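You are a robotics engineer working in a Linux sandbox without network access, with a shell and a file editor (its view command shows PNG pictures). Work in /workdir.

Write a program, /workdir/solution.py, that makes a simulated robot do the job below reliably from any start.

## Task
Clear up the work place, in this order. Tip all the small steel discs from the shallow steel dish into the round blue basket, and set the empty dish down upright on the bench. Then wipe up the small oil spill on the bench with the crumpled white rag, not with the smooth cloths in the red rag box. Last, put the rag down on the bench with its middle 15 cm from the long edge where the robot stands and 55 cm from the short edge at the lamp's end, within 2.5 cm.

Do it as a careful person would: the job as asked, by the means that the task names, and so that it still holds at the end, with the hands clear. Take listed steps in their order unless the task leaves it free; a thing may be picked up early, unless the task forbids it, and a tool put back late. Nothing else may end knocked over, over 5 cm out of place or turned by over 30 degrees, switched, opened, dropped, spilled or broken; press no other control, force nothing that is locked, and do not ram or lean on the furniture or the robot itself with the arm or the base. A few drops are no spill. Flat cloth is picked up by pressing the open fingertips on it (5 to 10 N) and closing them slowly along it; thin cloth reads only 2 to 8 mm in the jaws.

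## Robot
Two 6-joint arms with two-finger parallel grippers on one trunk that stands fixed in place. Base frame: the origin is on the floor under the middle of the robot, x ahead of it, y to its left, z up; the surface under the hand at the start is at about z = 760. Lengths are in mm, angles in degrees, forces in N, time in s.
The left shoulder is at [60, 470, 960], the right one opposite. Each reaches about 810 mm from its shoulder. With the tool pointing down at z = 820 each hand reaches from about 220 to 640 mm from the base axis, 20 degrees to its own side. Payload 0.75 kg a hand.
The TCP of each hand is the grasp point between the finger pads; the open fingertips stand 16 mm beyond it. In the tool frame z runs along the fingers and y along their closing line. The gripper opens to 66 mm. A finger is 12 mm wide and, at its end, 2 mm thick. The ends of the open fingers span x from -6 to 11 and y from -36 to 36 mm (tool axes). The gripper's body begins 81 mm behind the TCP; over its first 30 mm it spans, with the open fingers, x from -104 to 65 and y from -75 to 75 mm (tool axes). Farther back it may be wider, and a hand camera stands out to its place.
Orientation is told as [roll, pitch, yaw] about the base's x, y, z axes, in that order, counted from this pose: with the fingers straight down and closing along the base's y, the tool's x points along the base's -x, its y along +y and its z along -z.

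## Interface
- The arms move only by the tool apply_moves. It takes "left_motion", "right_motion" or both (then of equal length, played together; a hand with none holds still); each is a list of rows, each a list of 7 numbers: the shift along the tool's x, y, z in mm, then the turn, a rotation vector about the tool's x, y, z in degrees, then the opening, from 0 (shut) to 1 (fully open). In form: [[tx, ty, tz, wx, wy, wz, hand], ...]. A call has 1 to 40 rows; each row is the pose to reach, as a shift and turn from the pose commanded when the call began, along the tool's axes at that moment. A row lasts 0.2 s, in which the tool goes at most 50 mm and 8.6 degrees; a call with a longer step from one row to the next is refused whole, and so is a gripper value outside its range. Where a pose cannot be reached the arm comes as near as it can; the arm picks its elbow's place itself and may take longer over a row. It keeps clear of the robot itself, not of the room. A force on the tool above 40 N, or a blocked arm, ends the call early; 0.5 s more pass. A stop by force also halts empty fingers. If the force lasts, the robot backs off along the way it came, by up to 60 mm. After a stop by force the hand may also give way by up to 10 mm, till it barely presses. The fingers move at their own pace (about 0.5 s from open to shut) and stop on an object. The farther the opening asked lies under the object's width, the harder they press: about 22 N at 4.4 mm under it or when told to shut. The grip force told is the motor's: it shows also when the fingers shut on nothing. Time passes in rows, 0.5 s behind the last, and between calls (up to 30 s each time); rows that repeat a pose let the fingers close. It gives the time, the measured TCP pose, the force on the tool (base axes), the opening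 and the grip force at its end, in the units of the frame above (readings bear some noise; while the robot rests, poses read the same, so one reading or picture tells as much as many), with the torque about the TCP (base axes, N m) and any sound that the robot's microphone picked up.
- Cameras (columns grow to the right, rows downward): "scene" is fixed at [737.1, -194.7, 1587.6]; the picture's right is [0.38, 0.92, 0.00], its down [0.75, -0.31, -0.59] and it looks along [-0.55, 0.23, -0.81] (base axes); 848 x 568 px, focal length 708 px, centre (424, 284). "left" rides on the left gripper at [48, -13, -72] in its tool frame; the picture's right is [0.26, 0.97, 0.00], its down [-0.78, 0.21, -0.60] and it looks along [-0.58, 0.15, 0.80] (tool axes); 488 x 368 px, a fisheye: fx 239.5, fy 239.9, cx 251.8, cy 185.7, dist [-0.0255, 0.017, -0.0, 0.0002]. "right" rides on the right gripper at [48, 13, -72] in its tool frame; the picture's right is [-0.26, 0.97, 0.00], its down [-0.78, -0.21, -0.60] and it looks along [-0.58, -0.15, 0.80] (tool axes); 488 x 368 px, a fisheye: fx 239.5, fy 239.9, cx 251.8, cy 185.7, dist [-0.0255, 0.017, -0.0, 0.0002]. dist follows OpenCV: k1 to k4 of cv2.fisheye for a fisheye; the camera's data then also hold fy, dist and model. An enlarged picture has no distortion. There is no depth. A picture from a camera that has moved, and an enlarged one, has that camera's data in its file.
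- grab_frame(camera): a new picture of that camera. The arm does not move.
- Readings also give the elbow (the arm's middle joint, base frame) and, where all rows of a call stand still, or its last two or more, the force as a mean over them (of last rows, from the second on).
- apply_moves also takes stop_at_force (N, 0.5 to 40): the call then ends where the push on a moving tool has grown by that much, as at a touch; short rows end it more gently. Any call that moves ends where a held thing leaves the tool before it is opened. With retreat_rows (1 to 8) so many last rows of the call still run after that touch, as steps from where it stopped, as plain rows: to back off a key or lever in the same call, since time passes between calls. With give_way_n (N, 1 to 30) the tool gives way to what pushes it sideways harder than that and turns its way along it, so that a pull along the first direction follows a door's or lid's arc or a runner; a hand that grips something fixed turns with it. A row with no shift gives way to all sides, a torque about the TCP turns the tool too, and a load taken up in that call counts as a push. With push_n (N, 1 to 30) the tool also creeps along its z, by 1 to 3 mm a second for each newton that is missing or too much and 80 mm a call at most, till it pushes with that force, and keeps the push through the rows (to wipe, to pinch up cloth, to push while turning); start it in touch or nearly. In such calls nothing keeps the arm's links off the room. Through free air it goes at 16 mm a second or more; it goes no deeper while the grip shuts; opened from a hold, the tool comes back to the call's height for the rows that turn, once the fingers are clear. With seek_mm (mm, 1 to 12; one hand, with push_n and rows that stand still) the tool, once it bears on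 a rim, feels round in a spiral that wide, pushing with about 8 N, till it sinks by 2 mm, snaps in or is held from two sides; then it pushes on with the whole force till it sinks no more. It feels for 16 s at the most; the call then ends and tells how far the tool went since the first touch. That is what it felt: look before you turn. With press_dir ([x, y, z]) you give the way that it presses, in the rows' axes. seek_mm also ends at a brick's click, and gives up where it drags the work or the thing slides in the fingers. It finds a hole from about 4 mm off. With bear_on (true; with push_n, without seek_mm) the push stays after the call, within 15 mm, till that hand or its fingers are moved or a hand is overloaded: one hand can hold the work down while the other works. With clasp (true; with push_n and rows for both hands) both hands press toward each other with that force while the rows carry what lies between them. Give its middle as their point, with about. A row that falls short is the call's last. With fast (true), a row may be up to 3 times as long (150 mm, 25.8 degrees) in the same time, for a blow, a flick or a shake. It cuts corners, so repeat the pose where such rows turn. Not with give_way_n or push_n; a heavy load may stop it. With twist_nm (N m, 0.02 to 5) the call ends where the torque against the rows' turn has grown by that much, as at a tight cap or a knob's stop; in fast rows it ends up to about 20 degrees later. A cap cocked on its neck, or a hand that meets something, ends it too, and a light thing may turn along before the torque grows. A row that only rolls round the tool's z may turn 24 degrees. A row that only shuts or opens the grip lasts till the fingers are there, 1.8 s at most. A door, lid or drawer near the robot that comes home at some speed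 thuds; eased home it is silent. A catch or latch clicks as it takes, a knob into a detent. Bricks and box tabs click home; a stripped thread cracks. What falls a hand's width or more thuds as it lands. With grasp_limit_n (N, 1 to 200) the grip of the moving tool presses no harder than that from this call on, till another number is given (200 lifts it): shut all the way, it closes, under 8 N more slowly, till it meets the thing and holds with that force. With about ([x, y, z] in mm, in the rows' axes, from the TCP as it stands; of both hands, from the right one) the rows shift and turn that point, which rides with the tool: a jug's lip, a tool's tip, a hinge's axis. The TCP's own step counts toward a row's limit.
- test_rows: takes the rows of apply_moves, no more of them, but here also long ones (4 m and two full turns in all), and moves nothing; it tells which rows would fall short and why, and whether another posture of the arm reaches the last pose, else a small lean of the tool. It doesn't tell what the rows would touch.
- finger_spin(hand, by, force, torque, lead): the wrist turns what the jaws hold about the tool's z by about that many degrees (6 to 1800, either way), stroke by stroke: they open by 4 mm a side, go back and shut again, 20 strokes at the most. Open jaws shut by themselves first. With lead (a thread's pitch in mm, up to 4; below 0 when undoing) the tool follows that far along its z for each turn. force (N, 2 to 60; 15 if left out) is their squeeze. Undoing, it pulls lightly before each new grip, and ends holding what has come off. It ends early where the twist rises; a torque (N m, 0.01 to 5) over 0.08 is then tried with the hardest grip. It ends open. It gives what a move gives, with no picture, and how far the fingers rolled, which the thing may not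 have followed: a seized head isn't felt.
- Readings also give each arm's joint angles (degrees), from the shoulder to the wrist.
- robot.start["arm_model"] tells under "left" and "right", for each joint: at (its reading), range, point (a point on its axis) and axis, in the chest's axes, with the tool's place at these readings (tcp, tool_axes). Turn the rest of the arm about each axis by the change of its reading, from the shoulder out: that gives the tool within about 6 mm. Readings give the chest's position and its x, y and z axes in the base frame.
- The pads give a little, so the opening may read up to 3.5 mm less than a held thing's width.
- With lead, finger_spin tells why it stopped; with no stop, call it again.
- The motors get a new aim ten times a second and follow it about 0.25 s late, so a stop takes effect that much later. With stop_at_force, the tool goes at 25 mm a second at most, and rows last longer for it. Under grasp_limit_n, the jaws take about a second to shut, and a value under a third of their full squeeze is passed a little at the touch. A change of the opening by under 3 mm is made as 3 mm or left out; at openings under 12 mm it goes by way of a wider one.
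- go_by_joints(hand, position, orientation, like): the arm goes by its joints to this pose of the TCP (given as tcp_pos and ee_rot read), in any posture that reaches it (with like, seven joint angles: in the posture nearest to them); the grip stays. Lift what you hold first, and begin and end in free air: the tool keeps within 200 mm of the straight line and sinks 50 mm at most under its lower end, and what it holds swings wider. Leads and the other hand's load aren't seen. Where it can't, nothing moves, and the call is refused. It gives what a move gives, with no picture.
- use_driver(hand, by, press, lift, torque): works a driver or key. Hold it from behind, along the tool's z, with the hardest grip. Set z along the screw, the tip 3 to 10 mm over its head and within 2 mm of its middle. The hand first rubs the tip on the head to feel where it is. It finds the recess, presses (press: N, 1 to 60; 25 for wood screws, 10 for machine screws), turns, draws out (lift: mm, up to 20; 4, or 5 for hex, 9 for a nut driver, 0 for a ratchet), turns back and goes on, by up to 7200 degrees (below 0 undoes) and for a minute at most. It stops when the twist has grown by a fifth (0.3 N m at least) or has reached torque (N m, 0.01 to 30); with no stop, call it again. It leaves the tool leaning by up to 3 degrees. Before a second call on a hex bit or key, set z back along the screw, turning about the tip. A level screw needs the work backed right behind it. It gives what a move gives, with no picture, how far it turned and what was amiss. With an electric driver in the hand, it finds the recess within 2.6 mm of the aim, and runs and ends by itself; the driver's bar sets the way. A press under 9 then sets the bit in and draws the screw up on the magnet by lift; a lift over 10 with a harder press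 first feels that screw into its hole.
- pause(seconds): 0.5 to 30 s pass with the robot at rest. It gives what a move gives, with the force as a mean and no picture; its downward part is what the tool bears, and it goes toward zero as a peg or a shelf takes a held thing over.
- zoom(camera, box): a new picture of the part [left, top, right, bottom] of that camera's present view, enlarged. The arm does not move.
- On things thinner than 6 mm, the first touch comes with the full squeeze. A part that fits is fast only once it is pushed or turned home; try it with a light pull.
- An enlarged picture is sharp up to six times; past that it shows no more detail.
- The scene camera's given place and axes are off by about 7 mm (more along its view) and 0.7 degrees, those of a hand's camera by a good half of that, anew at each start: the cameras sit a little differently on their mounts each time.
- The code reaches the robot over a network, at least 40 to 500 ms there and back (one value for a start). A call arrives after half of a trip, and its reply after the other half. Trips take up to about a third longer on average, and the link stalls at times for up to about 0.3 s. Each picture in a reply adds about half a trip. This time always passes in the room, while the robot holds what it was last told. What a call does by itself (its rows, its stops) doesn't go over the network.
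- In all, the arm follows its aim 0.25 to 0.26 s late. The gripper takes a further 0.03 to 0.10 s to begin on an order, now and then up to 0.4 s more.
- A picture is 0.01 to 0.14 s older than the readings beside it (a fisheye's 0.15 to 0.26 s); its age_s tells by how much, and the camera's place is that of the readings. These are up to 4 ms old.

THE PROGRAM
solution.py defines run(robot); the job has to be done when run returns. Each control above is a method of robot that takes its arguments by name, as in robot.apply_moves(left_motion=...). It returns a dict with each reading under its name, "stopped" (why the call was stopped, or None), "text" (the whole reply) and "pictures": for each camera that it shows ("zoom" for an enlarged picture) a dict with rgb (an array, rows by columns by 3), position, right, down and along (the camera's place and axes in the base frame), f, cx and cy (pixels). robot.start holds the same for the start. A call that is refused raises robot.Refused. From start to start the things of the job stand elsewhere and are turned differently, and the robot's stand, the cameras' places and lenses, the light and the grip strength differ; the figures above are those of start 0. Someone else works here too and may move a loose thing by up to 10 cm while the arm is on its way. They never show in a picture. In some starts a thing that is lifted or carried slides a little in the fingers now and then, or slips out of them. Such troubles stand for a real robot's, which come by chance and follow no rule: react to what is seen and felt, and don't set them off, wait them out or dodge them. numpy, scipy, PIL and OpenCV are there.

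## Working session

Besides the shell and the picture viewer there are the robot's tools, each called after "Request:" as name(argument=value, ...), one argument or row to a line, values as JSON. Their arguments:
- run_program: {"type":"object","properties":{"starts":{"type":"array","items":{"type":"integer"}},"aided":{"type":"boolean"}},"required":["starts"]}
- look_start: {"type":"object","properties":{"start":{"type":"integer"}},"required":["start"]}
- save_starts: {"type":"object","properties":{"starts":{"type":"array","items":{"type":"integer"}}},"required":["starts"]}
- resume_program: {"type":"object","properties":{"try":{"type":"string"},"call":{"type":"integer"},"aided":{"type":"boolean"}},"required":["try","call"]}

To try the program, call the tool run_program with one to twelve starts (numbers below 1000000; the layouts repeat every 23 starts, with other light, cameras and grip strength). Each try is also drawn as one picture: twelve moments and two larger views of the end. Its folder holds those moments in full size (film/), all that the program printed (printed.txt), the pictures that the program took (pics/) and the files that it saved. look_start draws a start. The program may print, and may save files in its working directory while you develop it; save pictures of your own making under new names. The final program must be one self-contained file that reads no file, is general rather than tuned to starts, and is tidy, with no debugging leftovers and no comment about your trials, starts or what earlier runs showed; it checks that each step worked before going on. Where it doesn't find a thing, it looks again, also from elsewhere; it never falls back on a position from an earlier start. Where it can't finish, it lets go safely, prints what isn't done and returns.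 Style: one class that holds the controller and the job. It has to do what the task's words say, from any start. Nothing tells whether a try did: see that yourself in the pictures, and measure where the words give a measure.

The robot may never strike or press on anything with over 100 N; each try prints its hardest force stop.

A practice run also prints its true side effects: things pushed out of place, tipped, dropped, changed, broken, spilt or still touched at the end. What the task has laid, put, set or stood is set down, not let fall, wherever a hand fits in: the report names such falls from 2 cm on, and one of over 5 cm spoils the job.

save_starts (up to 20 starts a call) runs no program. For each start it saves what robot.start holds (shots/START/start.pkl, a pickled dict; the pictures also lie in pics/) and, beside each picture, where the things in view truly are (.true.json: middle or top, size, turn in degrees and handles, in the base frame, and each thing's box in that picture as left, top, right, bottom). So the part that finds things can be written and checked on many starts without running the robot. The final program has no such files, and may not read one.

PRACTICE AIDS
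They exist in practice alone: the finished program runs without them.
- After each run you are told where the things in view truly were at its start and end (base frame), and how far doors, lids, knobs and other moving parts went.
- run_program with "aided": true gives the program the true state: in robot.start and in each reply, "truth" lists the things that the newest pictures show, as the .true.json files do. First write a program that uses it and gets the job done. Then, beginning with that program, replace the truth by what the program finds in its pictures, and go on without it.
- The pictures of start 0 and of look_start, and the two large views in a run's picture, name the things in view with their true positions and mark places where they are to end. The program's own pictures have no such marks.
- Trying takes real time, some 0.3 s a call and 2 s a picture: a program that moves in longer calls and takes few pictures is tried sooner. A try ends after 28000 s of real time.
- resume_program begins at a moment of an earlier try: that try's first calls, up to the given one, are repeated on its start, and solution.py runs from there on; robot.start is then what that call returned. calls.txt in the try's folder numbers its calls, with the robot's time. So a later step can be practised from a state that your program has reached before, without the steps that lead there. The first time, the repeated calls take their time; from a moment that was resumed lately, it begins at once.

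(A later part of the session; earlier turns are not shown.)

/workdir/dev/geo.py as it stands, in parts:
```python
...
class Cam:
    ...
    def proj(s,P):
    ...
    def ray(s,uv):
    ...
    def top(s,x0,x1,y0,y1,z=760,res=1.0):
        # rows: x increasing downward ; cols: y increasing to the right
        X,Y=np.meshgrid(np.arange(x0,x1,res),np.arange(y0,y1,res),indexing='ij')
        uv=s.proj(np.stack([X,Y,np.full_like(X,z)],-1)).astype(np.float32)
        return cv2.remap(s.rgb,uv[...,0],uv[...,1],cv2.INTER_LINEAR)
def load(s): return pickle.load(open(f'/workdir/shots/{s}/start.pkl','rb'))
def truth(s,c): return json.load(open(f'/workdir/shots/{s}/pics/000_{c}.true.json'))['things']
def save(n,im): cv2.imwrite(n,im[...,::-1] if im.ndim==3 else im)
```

View /workdir/dev/t.png

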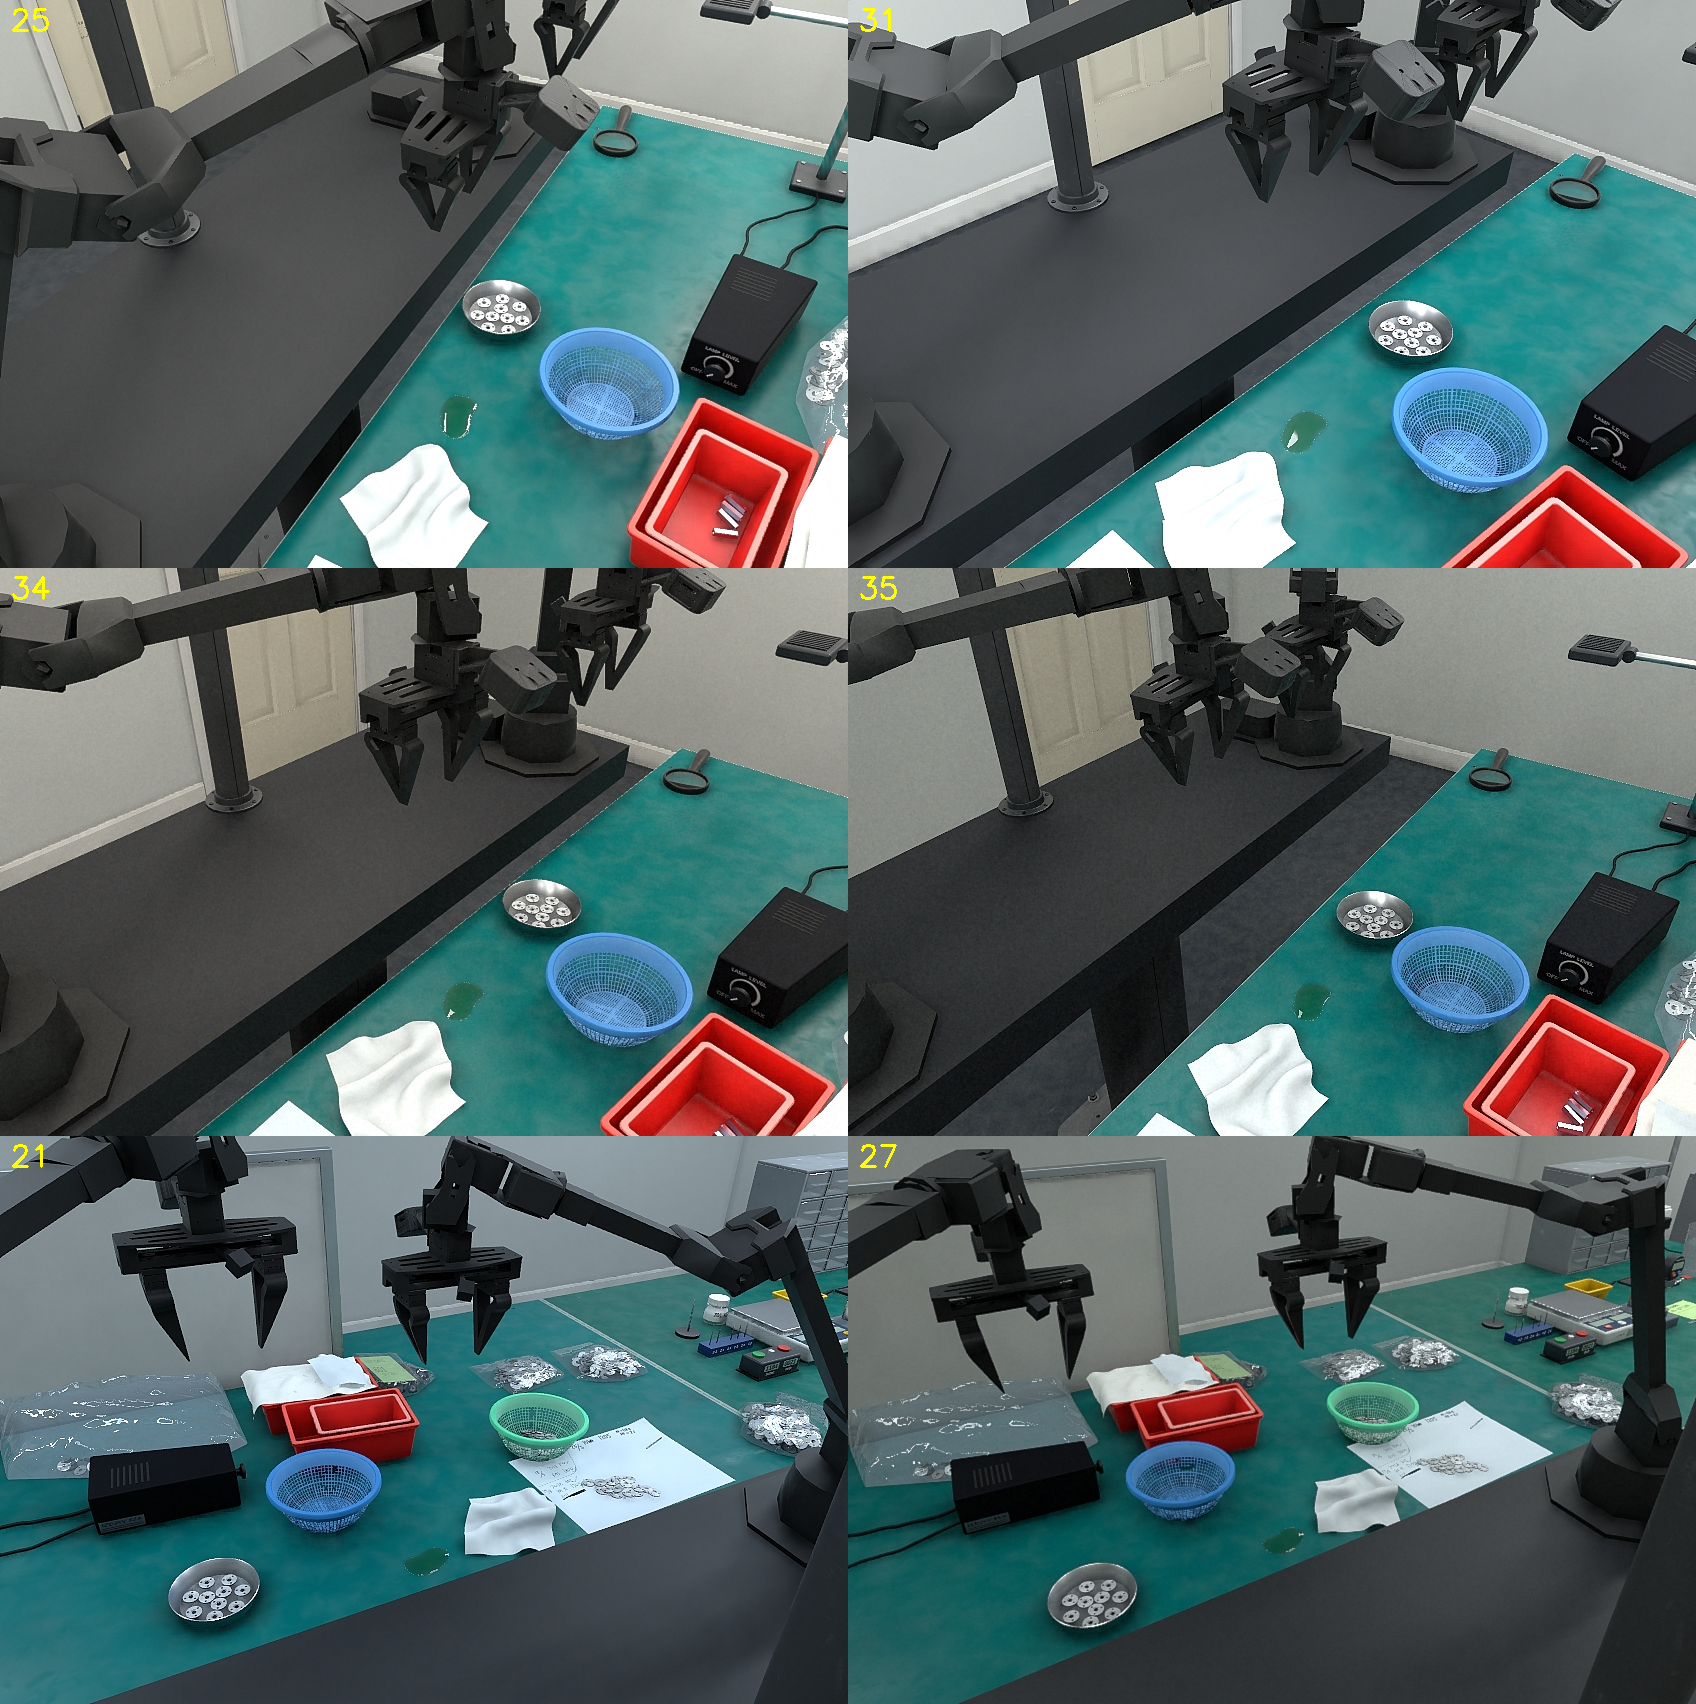

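```bash
cd /workdir/dev && python3 - <<'E'
from geo import *
np.set_printoptions(precision=1,suppress=True)
def tri(obs):
    A=np.zeros((3,3));b=np.zeros(3)
    for s,uv,off in obs:
        c=Cam(load(s)['pictures']['scene'])
        # correct with discs
        P=[];U=[]
        for t in truth(s,'scene'):
            if 'box' in t and 'disc' in t['name']:
                bb=t['box']; P.append(t['centre']); U.append([(bb[0]+bb[2])/2,(bb[1]+bb[3])/2])
        uv=np.array(uv)+np.mean(c.proj(P)-np.array(U),0)
        d=c.ray(uv); M=np.eye(3)-np.outer(d,d); A+=M; b+=M@(c.pos-np.array(off))
    return np.linalg.solve(A,b)
print('lamp',tri([(7,(745,44),(0,0,0)),(25,(730,11),(0,0,0)),(34,(810,78),(0,0,0)),(35,(748,82),(100,0,0))]))
print('platform front-left top corner',tri([(0,(767,143),(0,0,0)),(3,(811,183),(0,0,0)),(34,(629,177),(0,0,0)),(8,(829,325),(0,0,0)),(5,(779,347),(0,0,0))]))
print('platform front-left bottom corner',tri([(0,(756,170),(0,0,0)),(3,(795,212),(0,0,0)),(34,(625,205),(0,0,0)),(5,(772,374),(0,0,0))]))
E
cat > /workdir/solution.py <<'E'
import numpy as np, pickle, time
from scipy.spatial.transform import Rotation as Rot
R0=np.diag([-1.,1,-1])
def Rm(e): return Rot.from_euler('xyz',e,degrees=True).as_matrix()@R0
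def run(robot):
    log=[robot.start]
    def rec(tag,r):
        r=dict(r); r['tag']=tag; log.append(r); return r
    t=time.time()
    r=rec('mv',robot.apply_moves(left_motion=[[0,0,10,0,0,0,1]]))
    print(time.time()-t, r['text'], list(r), list(r['pictures']))
    r=robot.test_rows(left_motion=[[0,400,200,0,0,0,1],[0,-400,200,0,0,0,1],[0,-600,200,0,0,0,1]])
    print(r)
    def go(h,p,e):
        try:
            t=time.time()
            r=rec('go',robot.go_by_joints(hand=h,position=list(p),orientation=list(e)))
            t1=time.time()
            g=rec('pic_'+h,robot.grab_frame(camera=h))
            print(h,p,e,'->',r[h+'_tcp_pos'],r[h+'_ee_rot'],r[h+'_joint angles'],r[h+'_contact_force'],r['time_s'],r['stopped'],round(t1-t,1),round(time.time()-t1,1))
            return g
        except robot.Refused as x: print('refused',h,p,e,x)
    g=go('right',(300,-300,1080),(0,0,0)); print(g['text'],list(g))
    for p,e in [((350,150,1000),(0,0,0)),((350,150,900),(0,0,0)),((350,300,900),(0,0,0)),((350,450,900),(0,0,0)),((350,450,1000),(0,0,0)),((350,300,1000),(0,0,0)),((400,50,1000),(0,0,0)),((350,0,920),(0,0,0)),
                ((350,150,950),(0,0,45)),((350,150,950),(0,0,-45)),((350,150,950),(0,0,-90)),((350,150,950),(0,20,0)),((350,150,950),(0,-20,0)),((350,150,950),(20,0,0)),((350,150,950),(-20,0,0)),((350,150,900),(0,0,0)),((330,350,1080),(0,0,0))]:
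        go('left',p,e)
    for p,e in [((350,-200,1000),(0,0,0)),((350,-200,880),(0,0,0)),((350,-50,880),(0,0,0)),((350,-50,1000),(0,0,0)),((330,30,900),(0,0,0)),((350,-100,950),(0,0,45)),((350,-100,950),(0,0,-45)),((350,-100,950),(0,20,0))]:
        go('right',p,e)
    z=rec('zoom',robot.zoom(camera='right',box=[180,40,340,160])); print(z['text'],{k:(v if k!='rgb' else v.shape) for k,v in z['pictures']['zoom'].items()})
    z=rec('zoom',robot.zoom(camera='scene',box=[350,300,500,400])); print(z['text'],{k:(v if k!='rgb' else v.shape) for k,v in z['pictures']['zoom'].items()})
    pickle.dump(log,open('log.pkl','wb'))
E
```

```text
lamp [ 402.4  705.3 1038.1]
platform front-left top corner [191.1 578.2 846.7]
platform front-left bottom corner [179.6 606.  773.9]
```

Request:
run_program(
  starts=[0],
  aided=true,
)

```text
start 0: the program ran to its end; ended at 40 s after 56 calls; force stops 0; side effects: none; picture: runs/004_start0/film.png
truly, at the start (base frame, mm): steel sample dish middle [278.0, 94.0, 772.0], turned 168.0 degrees; blue basket middle [445.0, 40.0, 793.0], turned -90.0 degrees; sample disc middle [266.0, 96.0, 765.0], turned -95.0 degrees; sample disc middle [282.0, 82.0, 765.0], turned -95.0 degrees; sample disc middle [286.0, 103.0, 765.0], turned -130.0 degrees; sample disc middle [246.0, 101.0, 765.0], turned -157.0 degrees; sample disc middle [253.0, 73.0, 765.0], turned 175.0 degrees; sample disc middle [279.0, 61.0, 765.0], turned -146.0 degrees; sample disc middle [304.0, 74.0, 765.0], turned -143.0 degrees; sample disc middle [310.0, 102.0, 765.0], turned 174.0 degrees; sample disc middle [292.0, 124.0, 765.0], turned 174.0 degrees; sample disc middle [263.0, 123.0, 765.0], turned -72.0 degrees; white rag middle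 [313.0, -197.0, 768.0], its own corners [[227.0, -219.0, 760.0], [348.0, -282.0, 760.0], [387.0, -169.0, 764.0], [282.0, -105.0, 760.0]], 76% lying open; dimmer dial middle [557.0, 136.0, 797.0], turned to 0.0 degrees (shut 0.0, open 270.0); lamp dimmer middle [582.0, 244.0, 794.0], turned -5.0 degrees; passed disc middle [450.0, -310.0, 770.0], turned -61.0 degrees
truly, at the end (base frame, mm): steel sample dish middle [278.0, 94.0, 772.0], turned 168.0 degrees; blue basket middle [445.0, 40.0, 793.0], turned -90.0 degrees; sample disc middle [266.0, 96.0, 765.0], turned -95.0 degrees; sample disc middle [282.0, 82.0, 765.0], turned -95.0 degrees; sample disc middle [286.0, 103.0, 765.0], turned -130.0 degrees; sample disc middle [246.0, 101.0, 765.0], turned -157.0 degrees; sample disc middle [253.0, 73.0, 765.0], turned 175.0 degrees; sample disc middle [279.0, 61.0, 765.0], turned -146.0 degrees; sample disc middle [304.0, 74.0, 765.0], turned -143.0 degrees; sample disc middle [310.0, 102.0, 765.0], turned 174.0 degrees; sample disc middle [292.0, 124.0, 765.0], turned 174.0 degrees; sample disc middle [263.0, 123.0, 765.0], turned -72.0 degrees; green bench top top [635.0, -650.0, 760.0], turned -90.0 degrees; white rag middle [313.0, -197.0, 768.0], its own corners [[227.0, -219.0, 760.0], [348.0, -282.0, 760.0], [387.0, -169.0, 764.0], [282.0, -105.0, 760.0]], 76% lying open; small red box middle [594.0, -72.0, 798.0], turned -98.0 degrees; passed disc middle [450.0, -310.0, 770.0], turned -61.0 degrees
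truly, parts that move: dimmer dial turns from 0 (shut) to 270 (open) degrees: 0 at the start, 0 to 0 on the way, 0 at the end; lamp head turns from 0 (shut) to 45 (open) degrees: -0 at the start, -0 to -0 on the way, -0 at the end
 63.5] [9.6, -13.4, -0.4] 22.0 None 2.8 1.6
left (350, 150, 950) (20, 0, 0) -> [347.9, 151.6, 944.3] [20.7, 0.4, 0.0] [53.4, 27.7, 0.0, 75.2, -11.9, 94.2, 54.2] [-10.3, 14.6, -3.0] 23.5 None 3.1 2.6
left (350, 150, 950) (-20, 0, 0) -> [349.1, 150.5, 934.1] [-18.2, 1.7, -0.2] [41.1, 11.1, 0.0, 102.3, 17.7, 57.0, 32.7] [11.7, -10.5, -0.4] 25.2 None 2.9 1.8
left (350, 150, 900) (0, 0, 0) -> [347.8, 153.1, 895.2] [0.4, 0.8, 0.1] [47.6, 20.1, 0.0, 94.8, 0.3, 66.0, 47.6] [-10.5, 11.3, -1.4] 26.4 None 2.4 1.6
left (330, 350, 1080) (0, 0, 0) -> [333.8, 346.7, 1071.9] [0.6, 1.3, 0.1] [24.3, -10.2, 0.0, 99.1, 0.0, 92.5, 24.3] [11.1, -5.8, 5.2] 27.9 None 2.5 1.8
right (350, -200, 1000) (0, 0, 0) -> [347.5, -204.4, 995.9] [-0.7, 1.0, 0.0] [42.7, 7.9, 0.0, 92.3, 0.2, 81.0, 42.5] [-10.6, -10.5, -3.7] 29.1 None 2.3 2.6
right (350, -200, 880) (0, 0, 0) -> [350.4, -200.9, 880.6] [-0.1, 0.3, 0.0] [42.7, 15.7, 0.0, 104.8, 0.2, 59.8, 42.6] [2.7, 0.9, 6.1] 30.4 None 2.4 1.7
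right (350, -50, 880) (0, 0, 0) -> [348.9, -54.2, 874.0] [-0.6, 0.6, 0.1] [55.1, 36.0, 0.0, 72.3, 0.2, 72.6, 54.9] [-12.1, -18.5, -0.7] 31.9 None 3.6 1.9
right (350, -50, 1000) (0, 0, 0) -> [350.8, -51.3, 970.2] [-2.6, 2.0, 0.0] [55.2, 35.1, 0.0, 55.1, 0.2, 93.1, 55.1] [0.3, -1.5, -9.1] 33.2 None 2.9 1.7
right (330, 30, 900) (0, 0, 0) -> [329.0, 25.2, 892.7] [-1.2, 0.9, 0.0] [61.4, 50.3, 0.0, 42.3, 0.2, 88.9, 61.3] [-13.7, -25.9, -3.8] 34.4 None 2.2 2.6
right (350, -100, 950) (0, 0, 45) -> [348.6, -99.5, 929.3] [-0.2, 2.6, 44.7] [52.0, 26.6, 0.0, 77.4, 0.2, 78.7, 7.3] [14.0, 17.6, 0.7] 36.1 None 3.1 1.7
right (350, -100, 950) (0, 0, -45) -> [349.0, -100.6, 928.6] [-2.6, -0.2, -44.6] [51.9, 26.5, 0.0, 77.7, 0.1, 78.4, 96.5] [11.4, 14.0, -0.8] 38.2 None 3.5 1.8
right (350, -100, 950) (0, 20, 0) -> [348.0, -101.5, 943.8] [-0.9, 20.3, -0.5] [46.1, 34.2, 0.0, 64.1, 14.1, 96.4, 46.2] [-16.3, -17.1, -4.0] 39.7 None 2.8 2.3
2.51 times; it has an f, cx and cy of its own {'position': array([ 328.7,  -87.4, 1029.8]), 'right': array([ 0.2434,  0.9646, -0.1015]), 'down': array([ 0.9338, -0.2047,  0.2933]), 'along': array([ 0.2621, -0.1661, -0.9506]), 'f': 601.5, 'cx': 216.4, 'cy': 500.1, 'age_s': 0.171, 'rgb': (488, 488, 3)}
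5.65 times; it has an f, cx and cy of its own {'position': array([ 737.1, -194.7, 1587.6]), 'right': array([0.3819, 0.9242, 0.    ]), 'down': array([ 0.7454, -0.308 , -0.5912]), 'along': array([-0.5464,  0.2257, -0.8066]), 'f': 4002.1, 'cx': 418.3, 'cy': -89.1, 'age_s': 0.031, 'rgb': (568, 848, 3)}
```

```bash
cd /workdir/runs/004_start0 && ls . pics | head -40 && head -c 7000 printed.txt && head -8 calls.txt
```

```text
.:
calls.txt
film
film.png
log.pkl
pics
printed.txt
solution.py

pics:
000_left.json
000_left.png
000_right.json
000_right.png
000_scene.json
000_scene.png
004_right.json
004_right.png
006_left.json
006_left.png
008_left.json
008_left.png
011_left.json
011_left.png
013_left.json
013_left.png
015_left.json
015_left.png
017_left.json
017_left.png
020_left.json
020_left.png
022_left.json
022_left.png
024_left.json
024_left.png
026_left.json
026_left.png
029_left.json
029_left.png
2.3779990673065186 time_s: 0.8
left_tcp_pos: [315.1, 161.8, 1073.0]
left_ee_rot: [0.5, 0.5, -0.1]
left_contact_force: [7.0, -6.8, 6.6]
left_moment: [0.25, 0.22, 0.01]
left_width: 66.0
left_gripper_force: 0.1
left_joint angles: [50.4, 8.6, 0.0, 76.6, 0.1, 95.6, 50.2]
left_elbow: [125.9, 390.0, 1248.1]
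right_tcp_pos: [276.4, -86.2, 1081.6]
right_ee_rot: [-0.5, 0.4, 0.1]
right_contact_force: [4.5, 8.4, 6.2]
right_moment: [-0.44, 0.12, -0.01]
right_width: 66.0
right_gripper_force: 0.1
right_joint angles: [60.5, 17.6, 0.0, 62.2, 0.2, 100.9, 60.4]
right_elbow: [132.9, -341.9, 1228.0]
left joints allow a turn about the tool's z of: [220.0, -120.0]
chest position: [0.2, 0.3, 960.0]
chest axes: [[1.0, 0.0, 0.0], [0.0, 1.0, 0.0], [0.0, 0.0, 1.0]] ['stopped', 'text', 'time_s', 'left_tcp_pos', 'left_ee_rot', 'left_contact_force', 'left_moment', 'left_width', 'left_gripper_force', 'left_joint angles', 'left_elbow', 'right_tcp_pos', 'right_ee_rot', 'right_contact_force', 'right_moment', 'right_width', 'right_gripper_force', 'right_joint angles', 'right_elbow', "left joints allow a turn about the tool's z of", 'chest position', 'chest axes', 'truth', 'pictures', 'tag'] []
{'stopped': None, 'text': 'left hand would fall short: row 2, 3 (row 2: the arm would meet the other arm; short by 200.0 mm and 0.0 degrees; no clear posture reaches the last pose from here)', 'left hand would fall short': 'row 2, 3 (row 2: the arm would meet the other arm; short by 200.0 mm and 0.0 degrees; no clear posture reaches the last pose from here)', 'truth': [{'name': 'steel sample dish', 'centre': [278.0, 94.0, 772.0], 'size': [110.0, 107.0, 23.0], 'yaw': 168.0, 'tilt': 0, 'foot_top_z': [760.0, 783.0]}, {'name': 'blue basket', 'centre': [445.0, 40.0, 793.0], 'size': [166.0, 166.0, 66.0], 'yaw': -90.0, 'tilt': 0, 'foot_top_z': [760.0, 826.0]}, {'name': 'sample disc', 'centre': [266.0, 96.0, 765.0], 'size': [20.0, 20.0, 2.0], 'yaw': -95.0, 'tilt': 0, 'foot_top_z': [764.0, 766.0]}, {'name': 'sample disc', 'centre': [282.0, 82.0, 765.0], 'size': [20.0, 20.0, 2.0], 'yaw': -95.0, 'tilt': 0, 'foot_top_z': [764.0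, 766.0]}, {'name': 'sample disc', 'centre': [286.0, 103.0, 765.0], 'size': [20.0, 20.0, 2.0], 'yaw': -130.0, 'tilt': 0, 'foot_top_z': [764.0, 766.0]}, {'name': 'sample disc', 'centre': [246.0, 101.0, 765.0], 'size': [20.0, 20.0, 2.0], 'yaw': -157.0, 'tilt': 0, 'foot_top_z': [764.0, 766.0]}, {'name': 'sample disc', 'centre': [253.0, 73.0, 765.0], 'size': [20.0, 20.0, 2.0], 'yaw': 175.0, 'tilt': 0, 'foot_top_z': [764.0, 766.0]}, {'name': 'sample disc', 'centre': [279.0, 61.0, 765.0], 'size': [20.0, 20.0, 2.0], 'yaw': -146.0, 'tilt': 0, 'foot_top_z': [764.0, 766.0]}, {'name': 'sample disc', 'centre': [304.0, 74.0, 765.0], 'size': [20.0, 20.0, 2.0], 'yaw': -143.0, 'tilt': 0, 'foot_top_z': [764.0, 766.0]}, {'name': 'sample disc', 'centre': [310.0, 102.0, 765.0], 'size': [20.0, 20.0, 2.0], 'yaw': 174.0, 'tilt': 0, 'foot_top_z': [764.0, 766.0]}, {'name': 'sample disc', 'centre': [292.0, 124.0, 765.0], 'size': [20.0, 20.0, 2.0], 'yaw': 174.0, 'tilt': 0, 'foot_top_z': [764.0, 766.0]}, {'name': 'sample disc', 'centre': [263.0, 123.0, 765.0], 'size': [20.0, 20.0, 2.0], 'yaw': -72.0, 'tilt': 0, 'foot_top_z': [764.0, 766.0]}, {'name': 'white rag', 'centre': [313.0, -197.0, 768.0], 'corners': [[387.0, -169.0, 764.0], [282.0, -105.0, 760.0], [227.0, -219.0, 760.0], [348.0, -282.0, 760.0]], 'top_z': 787.0, 'own_corners': [[227.0, -219.0, 760.0], [348.0, -282.0, 760.0], [387.0, -169.0, 764.0], [282.0, -105.0, 760.0]], 'lies_open': 0.76}, {'name': 'dimmer dial', 'centre': [557.0, 136.0, 797.0], 'handles': [[557.0, 134.0, 797.0]], 'moves': 'turns', 'axis': [0.08, 1.0, 0.0], 'pivot': [558.0, 145.0, 797.0], 'now': 0.0, 'shut_open': [0.0, 270.0]}, {'name': 'lamp dimmer', 'centre': [582.0, 244.0, 794.0], 'size': [114.0, 200.0, 68.0], 'yaw': -5.0, 'tilt': 0, 'foot_top_z': [760.0, 828.0]}, {'name':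 'passed disc', 'centre': [450.0, -310.0, 770.0], 'size': [20.0, 20.0, 2.0], 'yaw': -61.0, 'tilt': 4, 'foot_top_z': [768.0, 771.0]}], 'pictures': {}}
right (300, -300, 1080) (0, 0, 0) -> [302.3, -297.6, 1072.3] [-1.0, 1.6, 0.0] [35.4, -10.5, 0.0, 99.3, 0.1, 93.0, 35.3] [12.3, 9.2, 8.2] 2.4 None 4.4 2.4
taken ['stopped', 'text', 'taken', 'truth', 'pictures', 'tag']
left (350, 150, 1000) (0, 0, 0) -> [348.9, 149.5, 999.2] [0.3, 0.4, -0.1] [47.9, 15.1, 0.0, 81.7, 0.1, 83.8, 47.8] [1.3, -2.5, 6.1] 3.4 None 2.8 1.6
left (350, 150, 900) (0, 0, 0) -> [348.7, 149.4, 899.3] [0.3, 0.4, -0.1] [47.9, 20.1, 0.0, 93.8, 0.1, 66.6, 47.7] [1.0, -2.5, 6.2] 4.7 None 2.9 1.7
left (350, 300, 900) (0, 0, 0) -> [348.6, 299.4, 889.9] [1.0, 1.8, -0.1] [30.6, 6.0, 0.0, 116.9, 0.1, 59.2, 30.4] [11.8, -7.4, -1.5] 6.0 None 2.5 2.7
left (350, 450, 900) (0, 0, 0) -> [348.8, 448.8, 892.2] [0.2, 1.8, -0.1] [4.2, -2.1, 0.0, 126.6, 0.0, 57.4, 4.1] [13.2, -1.0, -1.8] 7.4 None 2.5 1.5
left (350, 450, 1000) (0, 0, 0) -> [348.4, 449.9, 987.9] [0.2, 2.2, -0.1] [4.0, -9.9, 0.0, 115.1, 0.0, 77.1, 3.9] [0.5, 0.8, -7.8] 8.7 None 2.8 1.7
left (350, 300, 1000) (0, 0, 0) -> [348.3, 303.0, 995.2] [0.3, 0.7, -0.1] [30.0, -3.0, 0.0, 106.1, 0.1, 77.8, 29.9] [-10.7, 6.9, -5.6] 10.0 None 3.4 1.6
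left (400, 50, 1000) (0, 0, 0) -> [400.2, 52.0, 992.8] [0.8, 0.7, -0.2] [50.8, 42.8, 0.0, 37.1, 0.1, 101.2, 50.6] [-18.5, 21.9, -9.1] 12.2 None 5.4 2.6
left (350, 0, 920) (0, 0, 0) -> [350.8, 1.0, 916.6] [0.5, 0.4, -0.2] [58.1, 45.1, 0.0, 47.5, 0.1, 88.1, 57.8] [2.5, -2.8, 4.8] 13.4 None 2.7 1.7
left (350, 150, 950) (0, 0, 45) -> [348.8, 149.5, 933.4] [2.4, -0.1, 44.3] [48.0, 19.0, 0.0, 88.7, 0.1, 74.7, 92.2] [11.0, -14.1, 0.4] 15.1 None 3.2 1.7
left (350, 150, 950) (0, 0, -45) -> [349.0, 150.8, 933.5] [0.1, 2.2, -44.7] [47.9, 18.8, 0.0, 89.1, 0.0, 74.5, 3.1] [8.2, -8.8, -2.7] 17.1 None 5.2 1.7
left (350, 150, 950) (0, 0, -90) -> [349.4, 150.6, 933.6] [-1.4, 1.6, -89.5] [47.9, 18.7, 0.0, 89.1, -0.1, 74.3, -41.7] [8.4, -7.8, -2.0] 18.5 None 2.8 2.5
left (350, 150, 950) (0, 20, 0) -> [347.7, 151.8, 944.5] [0.5, 20.5, -0.2] [41.8, 26.7, 0.0, 76.7, 13.1, 92.5, 40.2] [-14.9, 12.7, -3.1] 20.4 None 4.4 1.7
left (350, 150, 950) (0, -20, 0) -> [349.6, 150.8, 934.5] [1.6, -18.3, -0.2] [55.0, 11.8, 0.0, 101.2, -18.5, 58.9, 63.5] [9.6, -13.4, -0.4] 22.0 None 2.8 1.6
left (350, 150, 950) (20, 0, 0) -> [347.9, 151.6, 944.3] [20.7, 0.4, 0.0] [53.4, 27.7, 0.0, 75.2, -11.9, 94.2, 54.2] [-10.3, 14.6, -3.0] 23.5 None 3.1 2.6
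left (350, 150, 950) (-20, 0, 0) -> [349.1, 150.5, 934.1] [-18.2, 1.7, -0.2] [41.1, 11.1, 0.0, 102.3, 17.7, 57.0, 32.7] [11.7, -10.5, -0.4] 25.2 None 2.9 1.8
left (350, 150, 900) (0, 0, 0) -> [347.8, 153.1, 895.2] [0.4, 0.8, 0.1] [47.6, 20.1, 0.0, 94.8, 0.3, 66.0, 47.6] [-10.5, 11.3, -1.4] 26.4 None 2.4 1.6
left (330, 350, 1080) (0, 0, 0) -> [333.8, 346.7, 1071.9] [0.6, 1.3, 0.1] [24.3, -10.2, 0.0, 99.1, 0.0, 92.5, 24.3] [11.1, -5.8, 5.2] 27.9 None 2.5 1.8
right (350, -200, 1000) (0, 0, 0) -> [347.5, -204.4, 995.9] [-0.7, 1.0, 0.0] [42.7, 7.9, 0.0, 92.3, 0.2, 81.0, 42.5] [-10.6, -10.5, -3.7] 21 0.8 s apply_moves
2 0.8 s test_rows
3 2.4 s go_by_joints
4 2.4 s grab_frame
5 3.4 s go_by_joints
6 3.5 s grab_frame
7 4.7 s go_by_joints
8 4.8 s grab_frame
```

```bash
cd /workdir/dev && python3 - <<'E'
from geo import *
log=pickle.load(open('../runs/004_start0/log.pkl','rb'))
P=[r for r in log[1:] if r['tag'].startswith('pic')]
ims=[list(r['pictures'].values())[0]['rgb'].copy() for r in P]
sel=[1,2,3,4,5,8,9,11,19,20,22,21]
save('t.png',np.vstack([np.hstack([ims[j] for j in sel[i:i+4]]) for i in (0,4,8)]))
print([ (t['name'],t.get('box')) for t in P[2]['truth']])
E
```

```text
[('steel sample dish', None), ('blue basket', None), ('sample disc', None), ('sample disc', None), ('sample disc', None), ('sample disc', None), ('sample disc', None), ('sample disc', None), ('sample disc', None), ('sample disc', None), ('sample disc', None), ('sample disc', None), ('white rag', None), ('dimmer dial', None), ('lamp dimmer', None), ('steel disc', None)]
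```

View /workdir/dev/t.png

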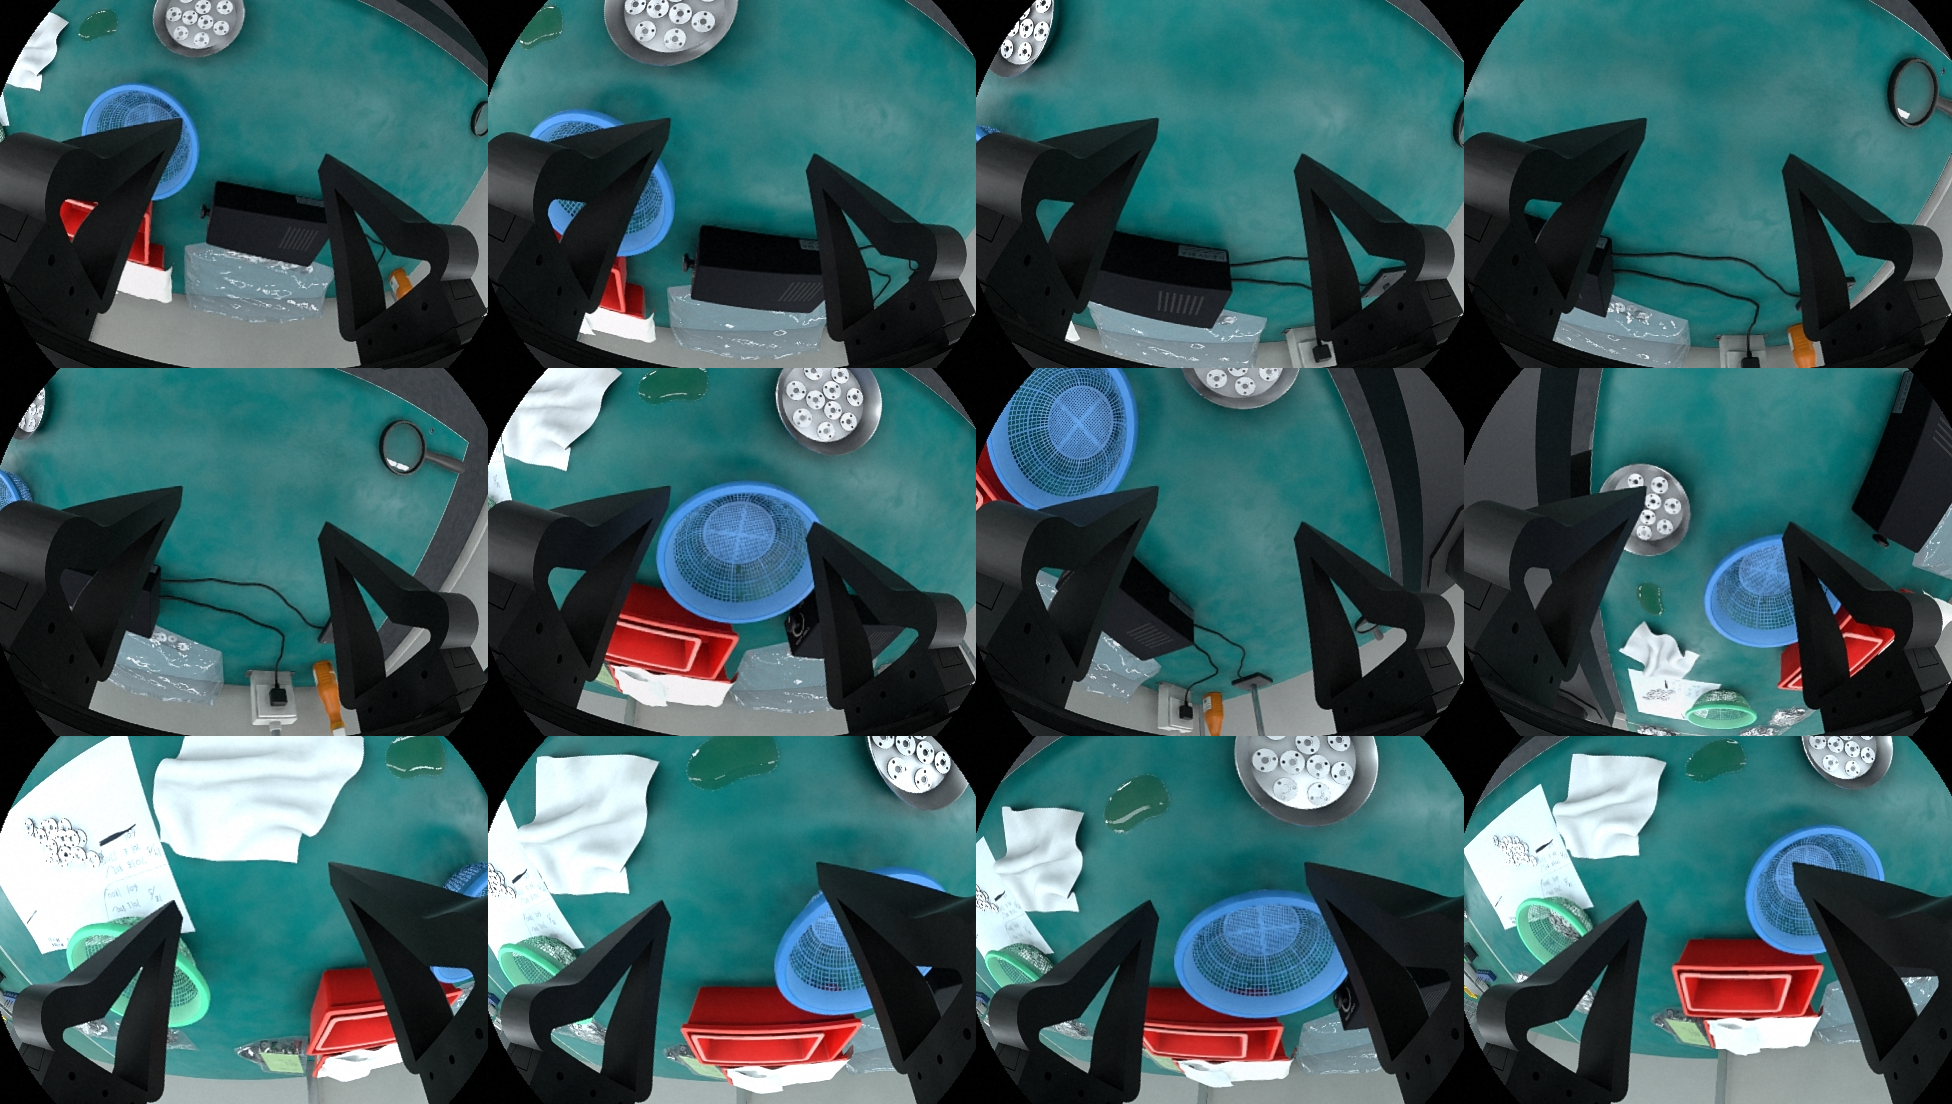

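```bash
cd /workdir/dev && cat > tex.py <<'E'
from geo import *
log=pickle.load(open('../runs/004_start0/log.pkl','rb'))
P=[r for r in log[1:] if r['tag'].startswith('pic')]
cams=[Cam(list(r['pictures'].values())[0]) for r in P]
def benchmask(im):
    f=cv2.GaussianBlur(im.astype(np.float32),(0,0),1)
    r,g,b=f[...,0],f[...,1],f[...,2]
    return (g>40)&(r<0.7*g)&(b>0.78*g)&(b<1.15*g)
def band(im,res=2):
    m=cv2.erode(benchmask(im).astype(np.uint8),np.ones((5,5),np.uint8)).astype(np.float32)
    l=np.log(im.astype(np.float32).sum(-1)+10)
    G=lambda s: cv2.GaussianBlur(l*m,(0,0),s/res)/(cv2.GaussianBlur(m,(0,0),s/res)+1e-6)
    return (G(2.5)-G(12))*m,m
if __name__=='__main__':
    L=[Cam(log[0]['pictures']['scene']),Cam(load(7)['pictures']['scene']),Cam(log[0]['pictures']['left']),cams[1],cams[3],cams[5],Cam(load(5)['pictures']['left']),Cam(load(10)['pictures']['left'])]
    ims=[np.clip(128+band(c.top(150,650,-300,900,res=1.5),1.5)[0]*2500,0,255).astype(np.uint8) for c in L]
    save('t.png',np.vstack([np.hstack(ims[i:i+2]) for i in (0,2,4,6)]))
E
python3 tex.py
```

```text
(no output)
```

View /workdir/dev/t.png

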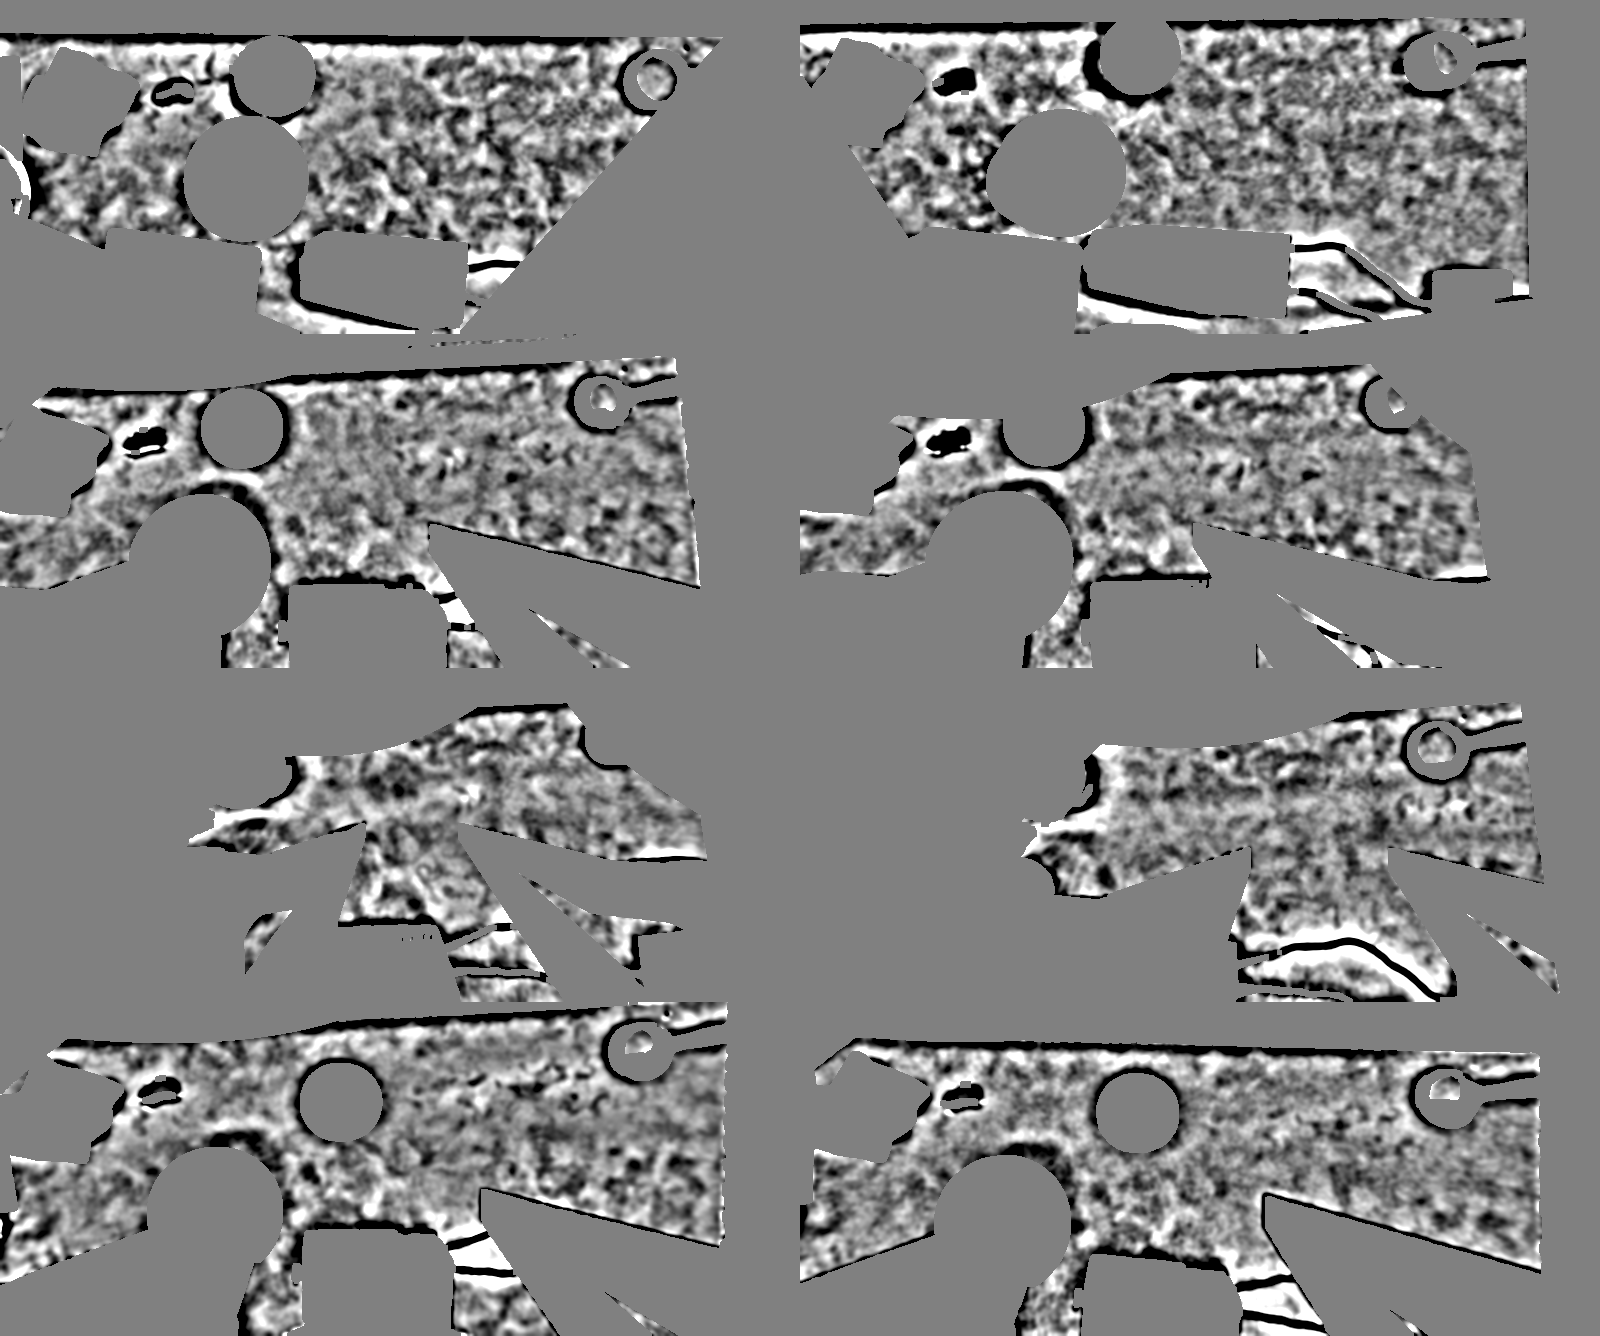

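```bash
cd /workdir/dev && sed -i 's/    l=np.log(im.astype(np.float32).sum(-1)+10)/    f=(im.astype(np.float32)\/255)**2.2; l=np.log(np.maximum(f[...,1]+f[...,2]-2*f[...,0],1e-3))\/2.2/' tex.py && python3 tex.py
```

```text
(no output)
```

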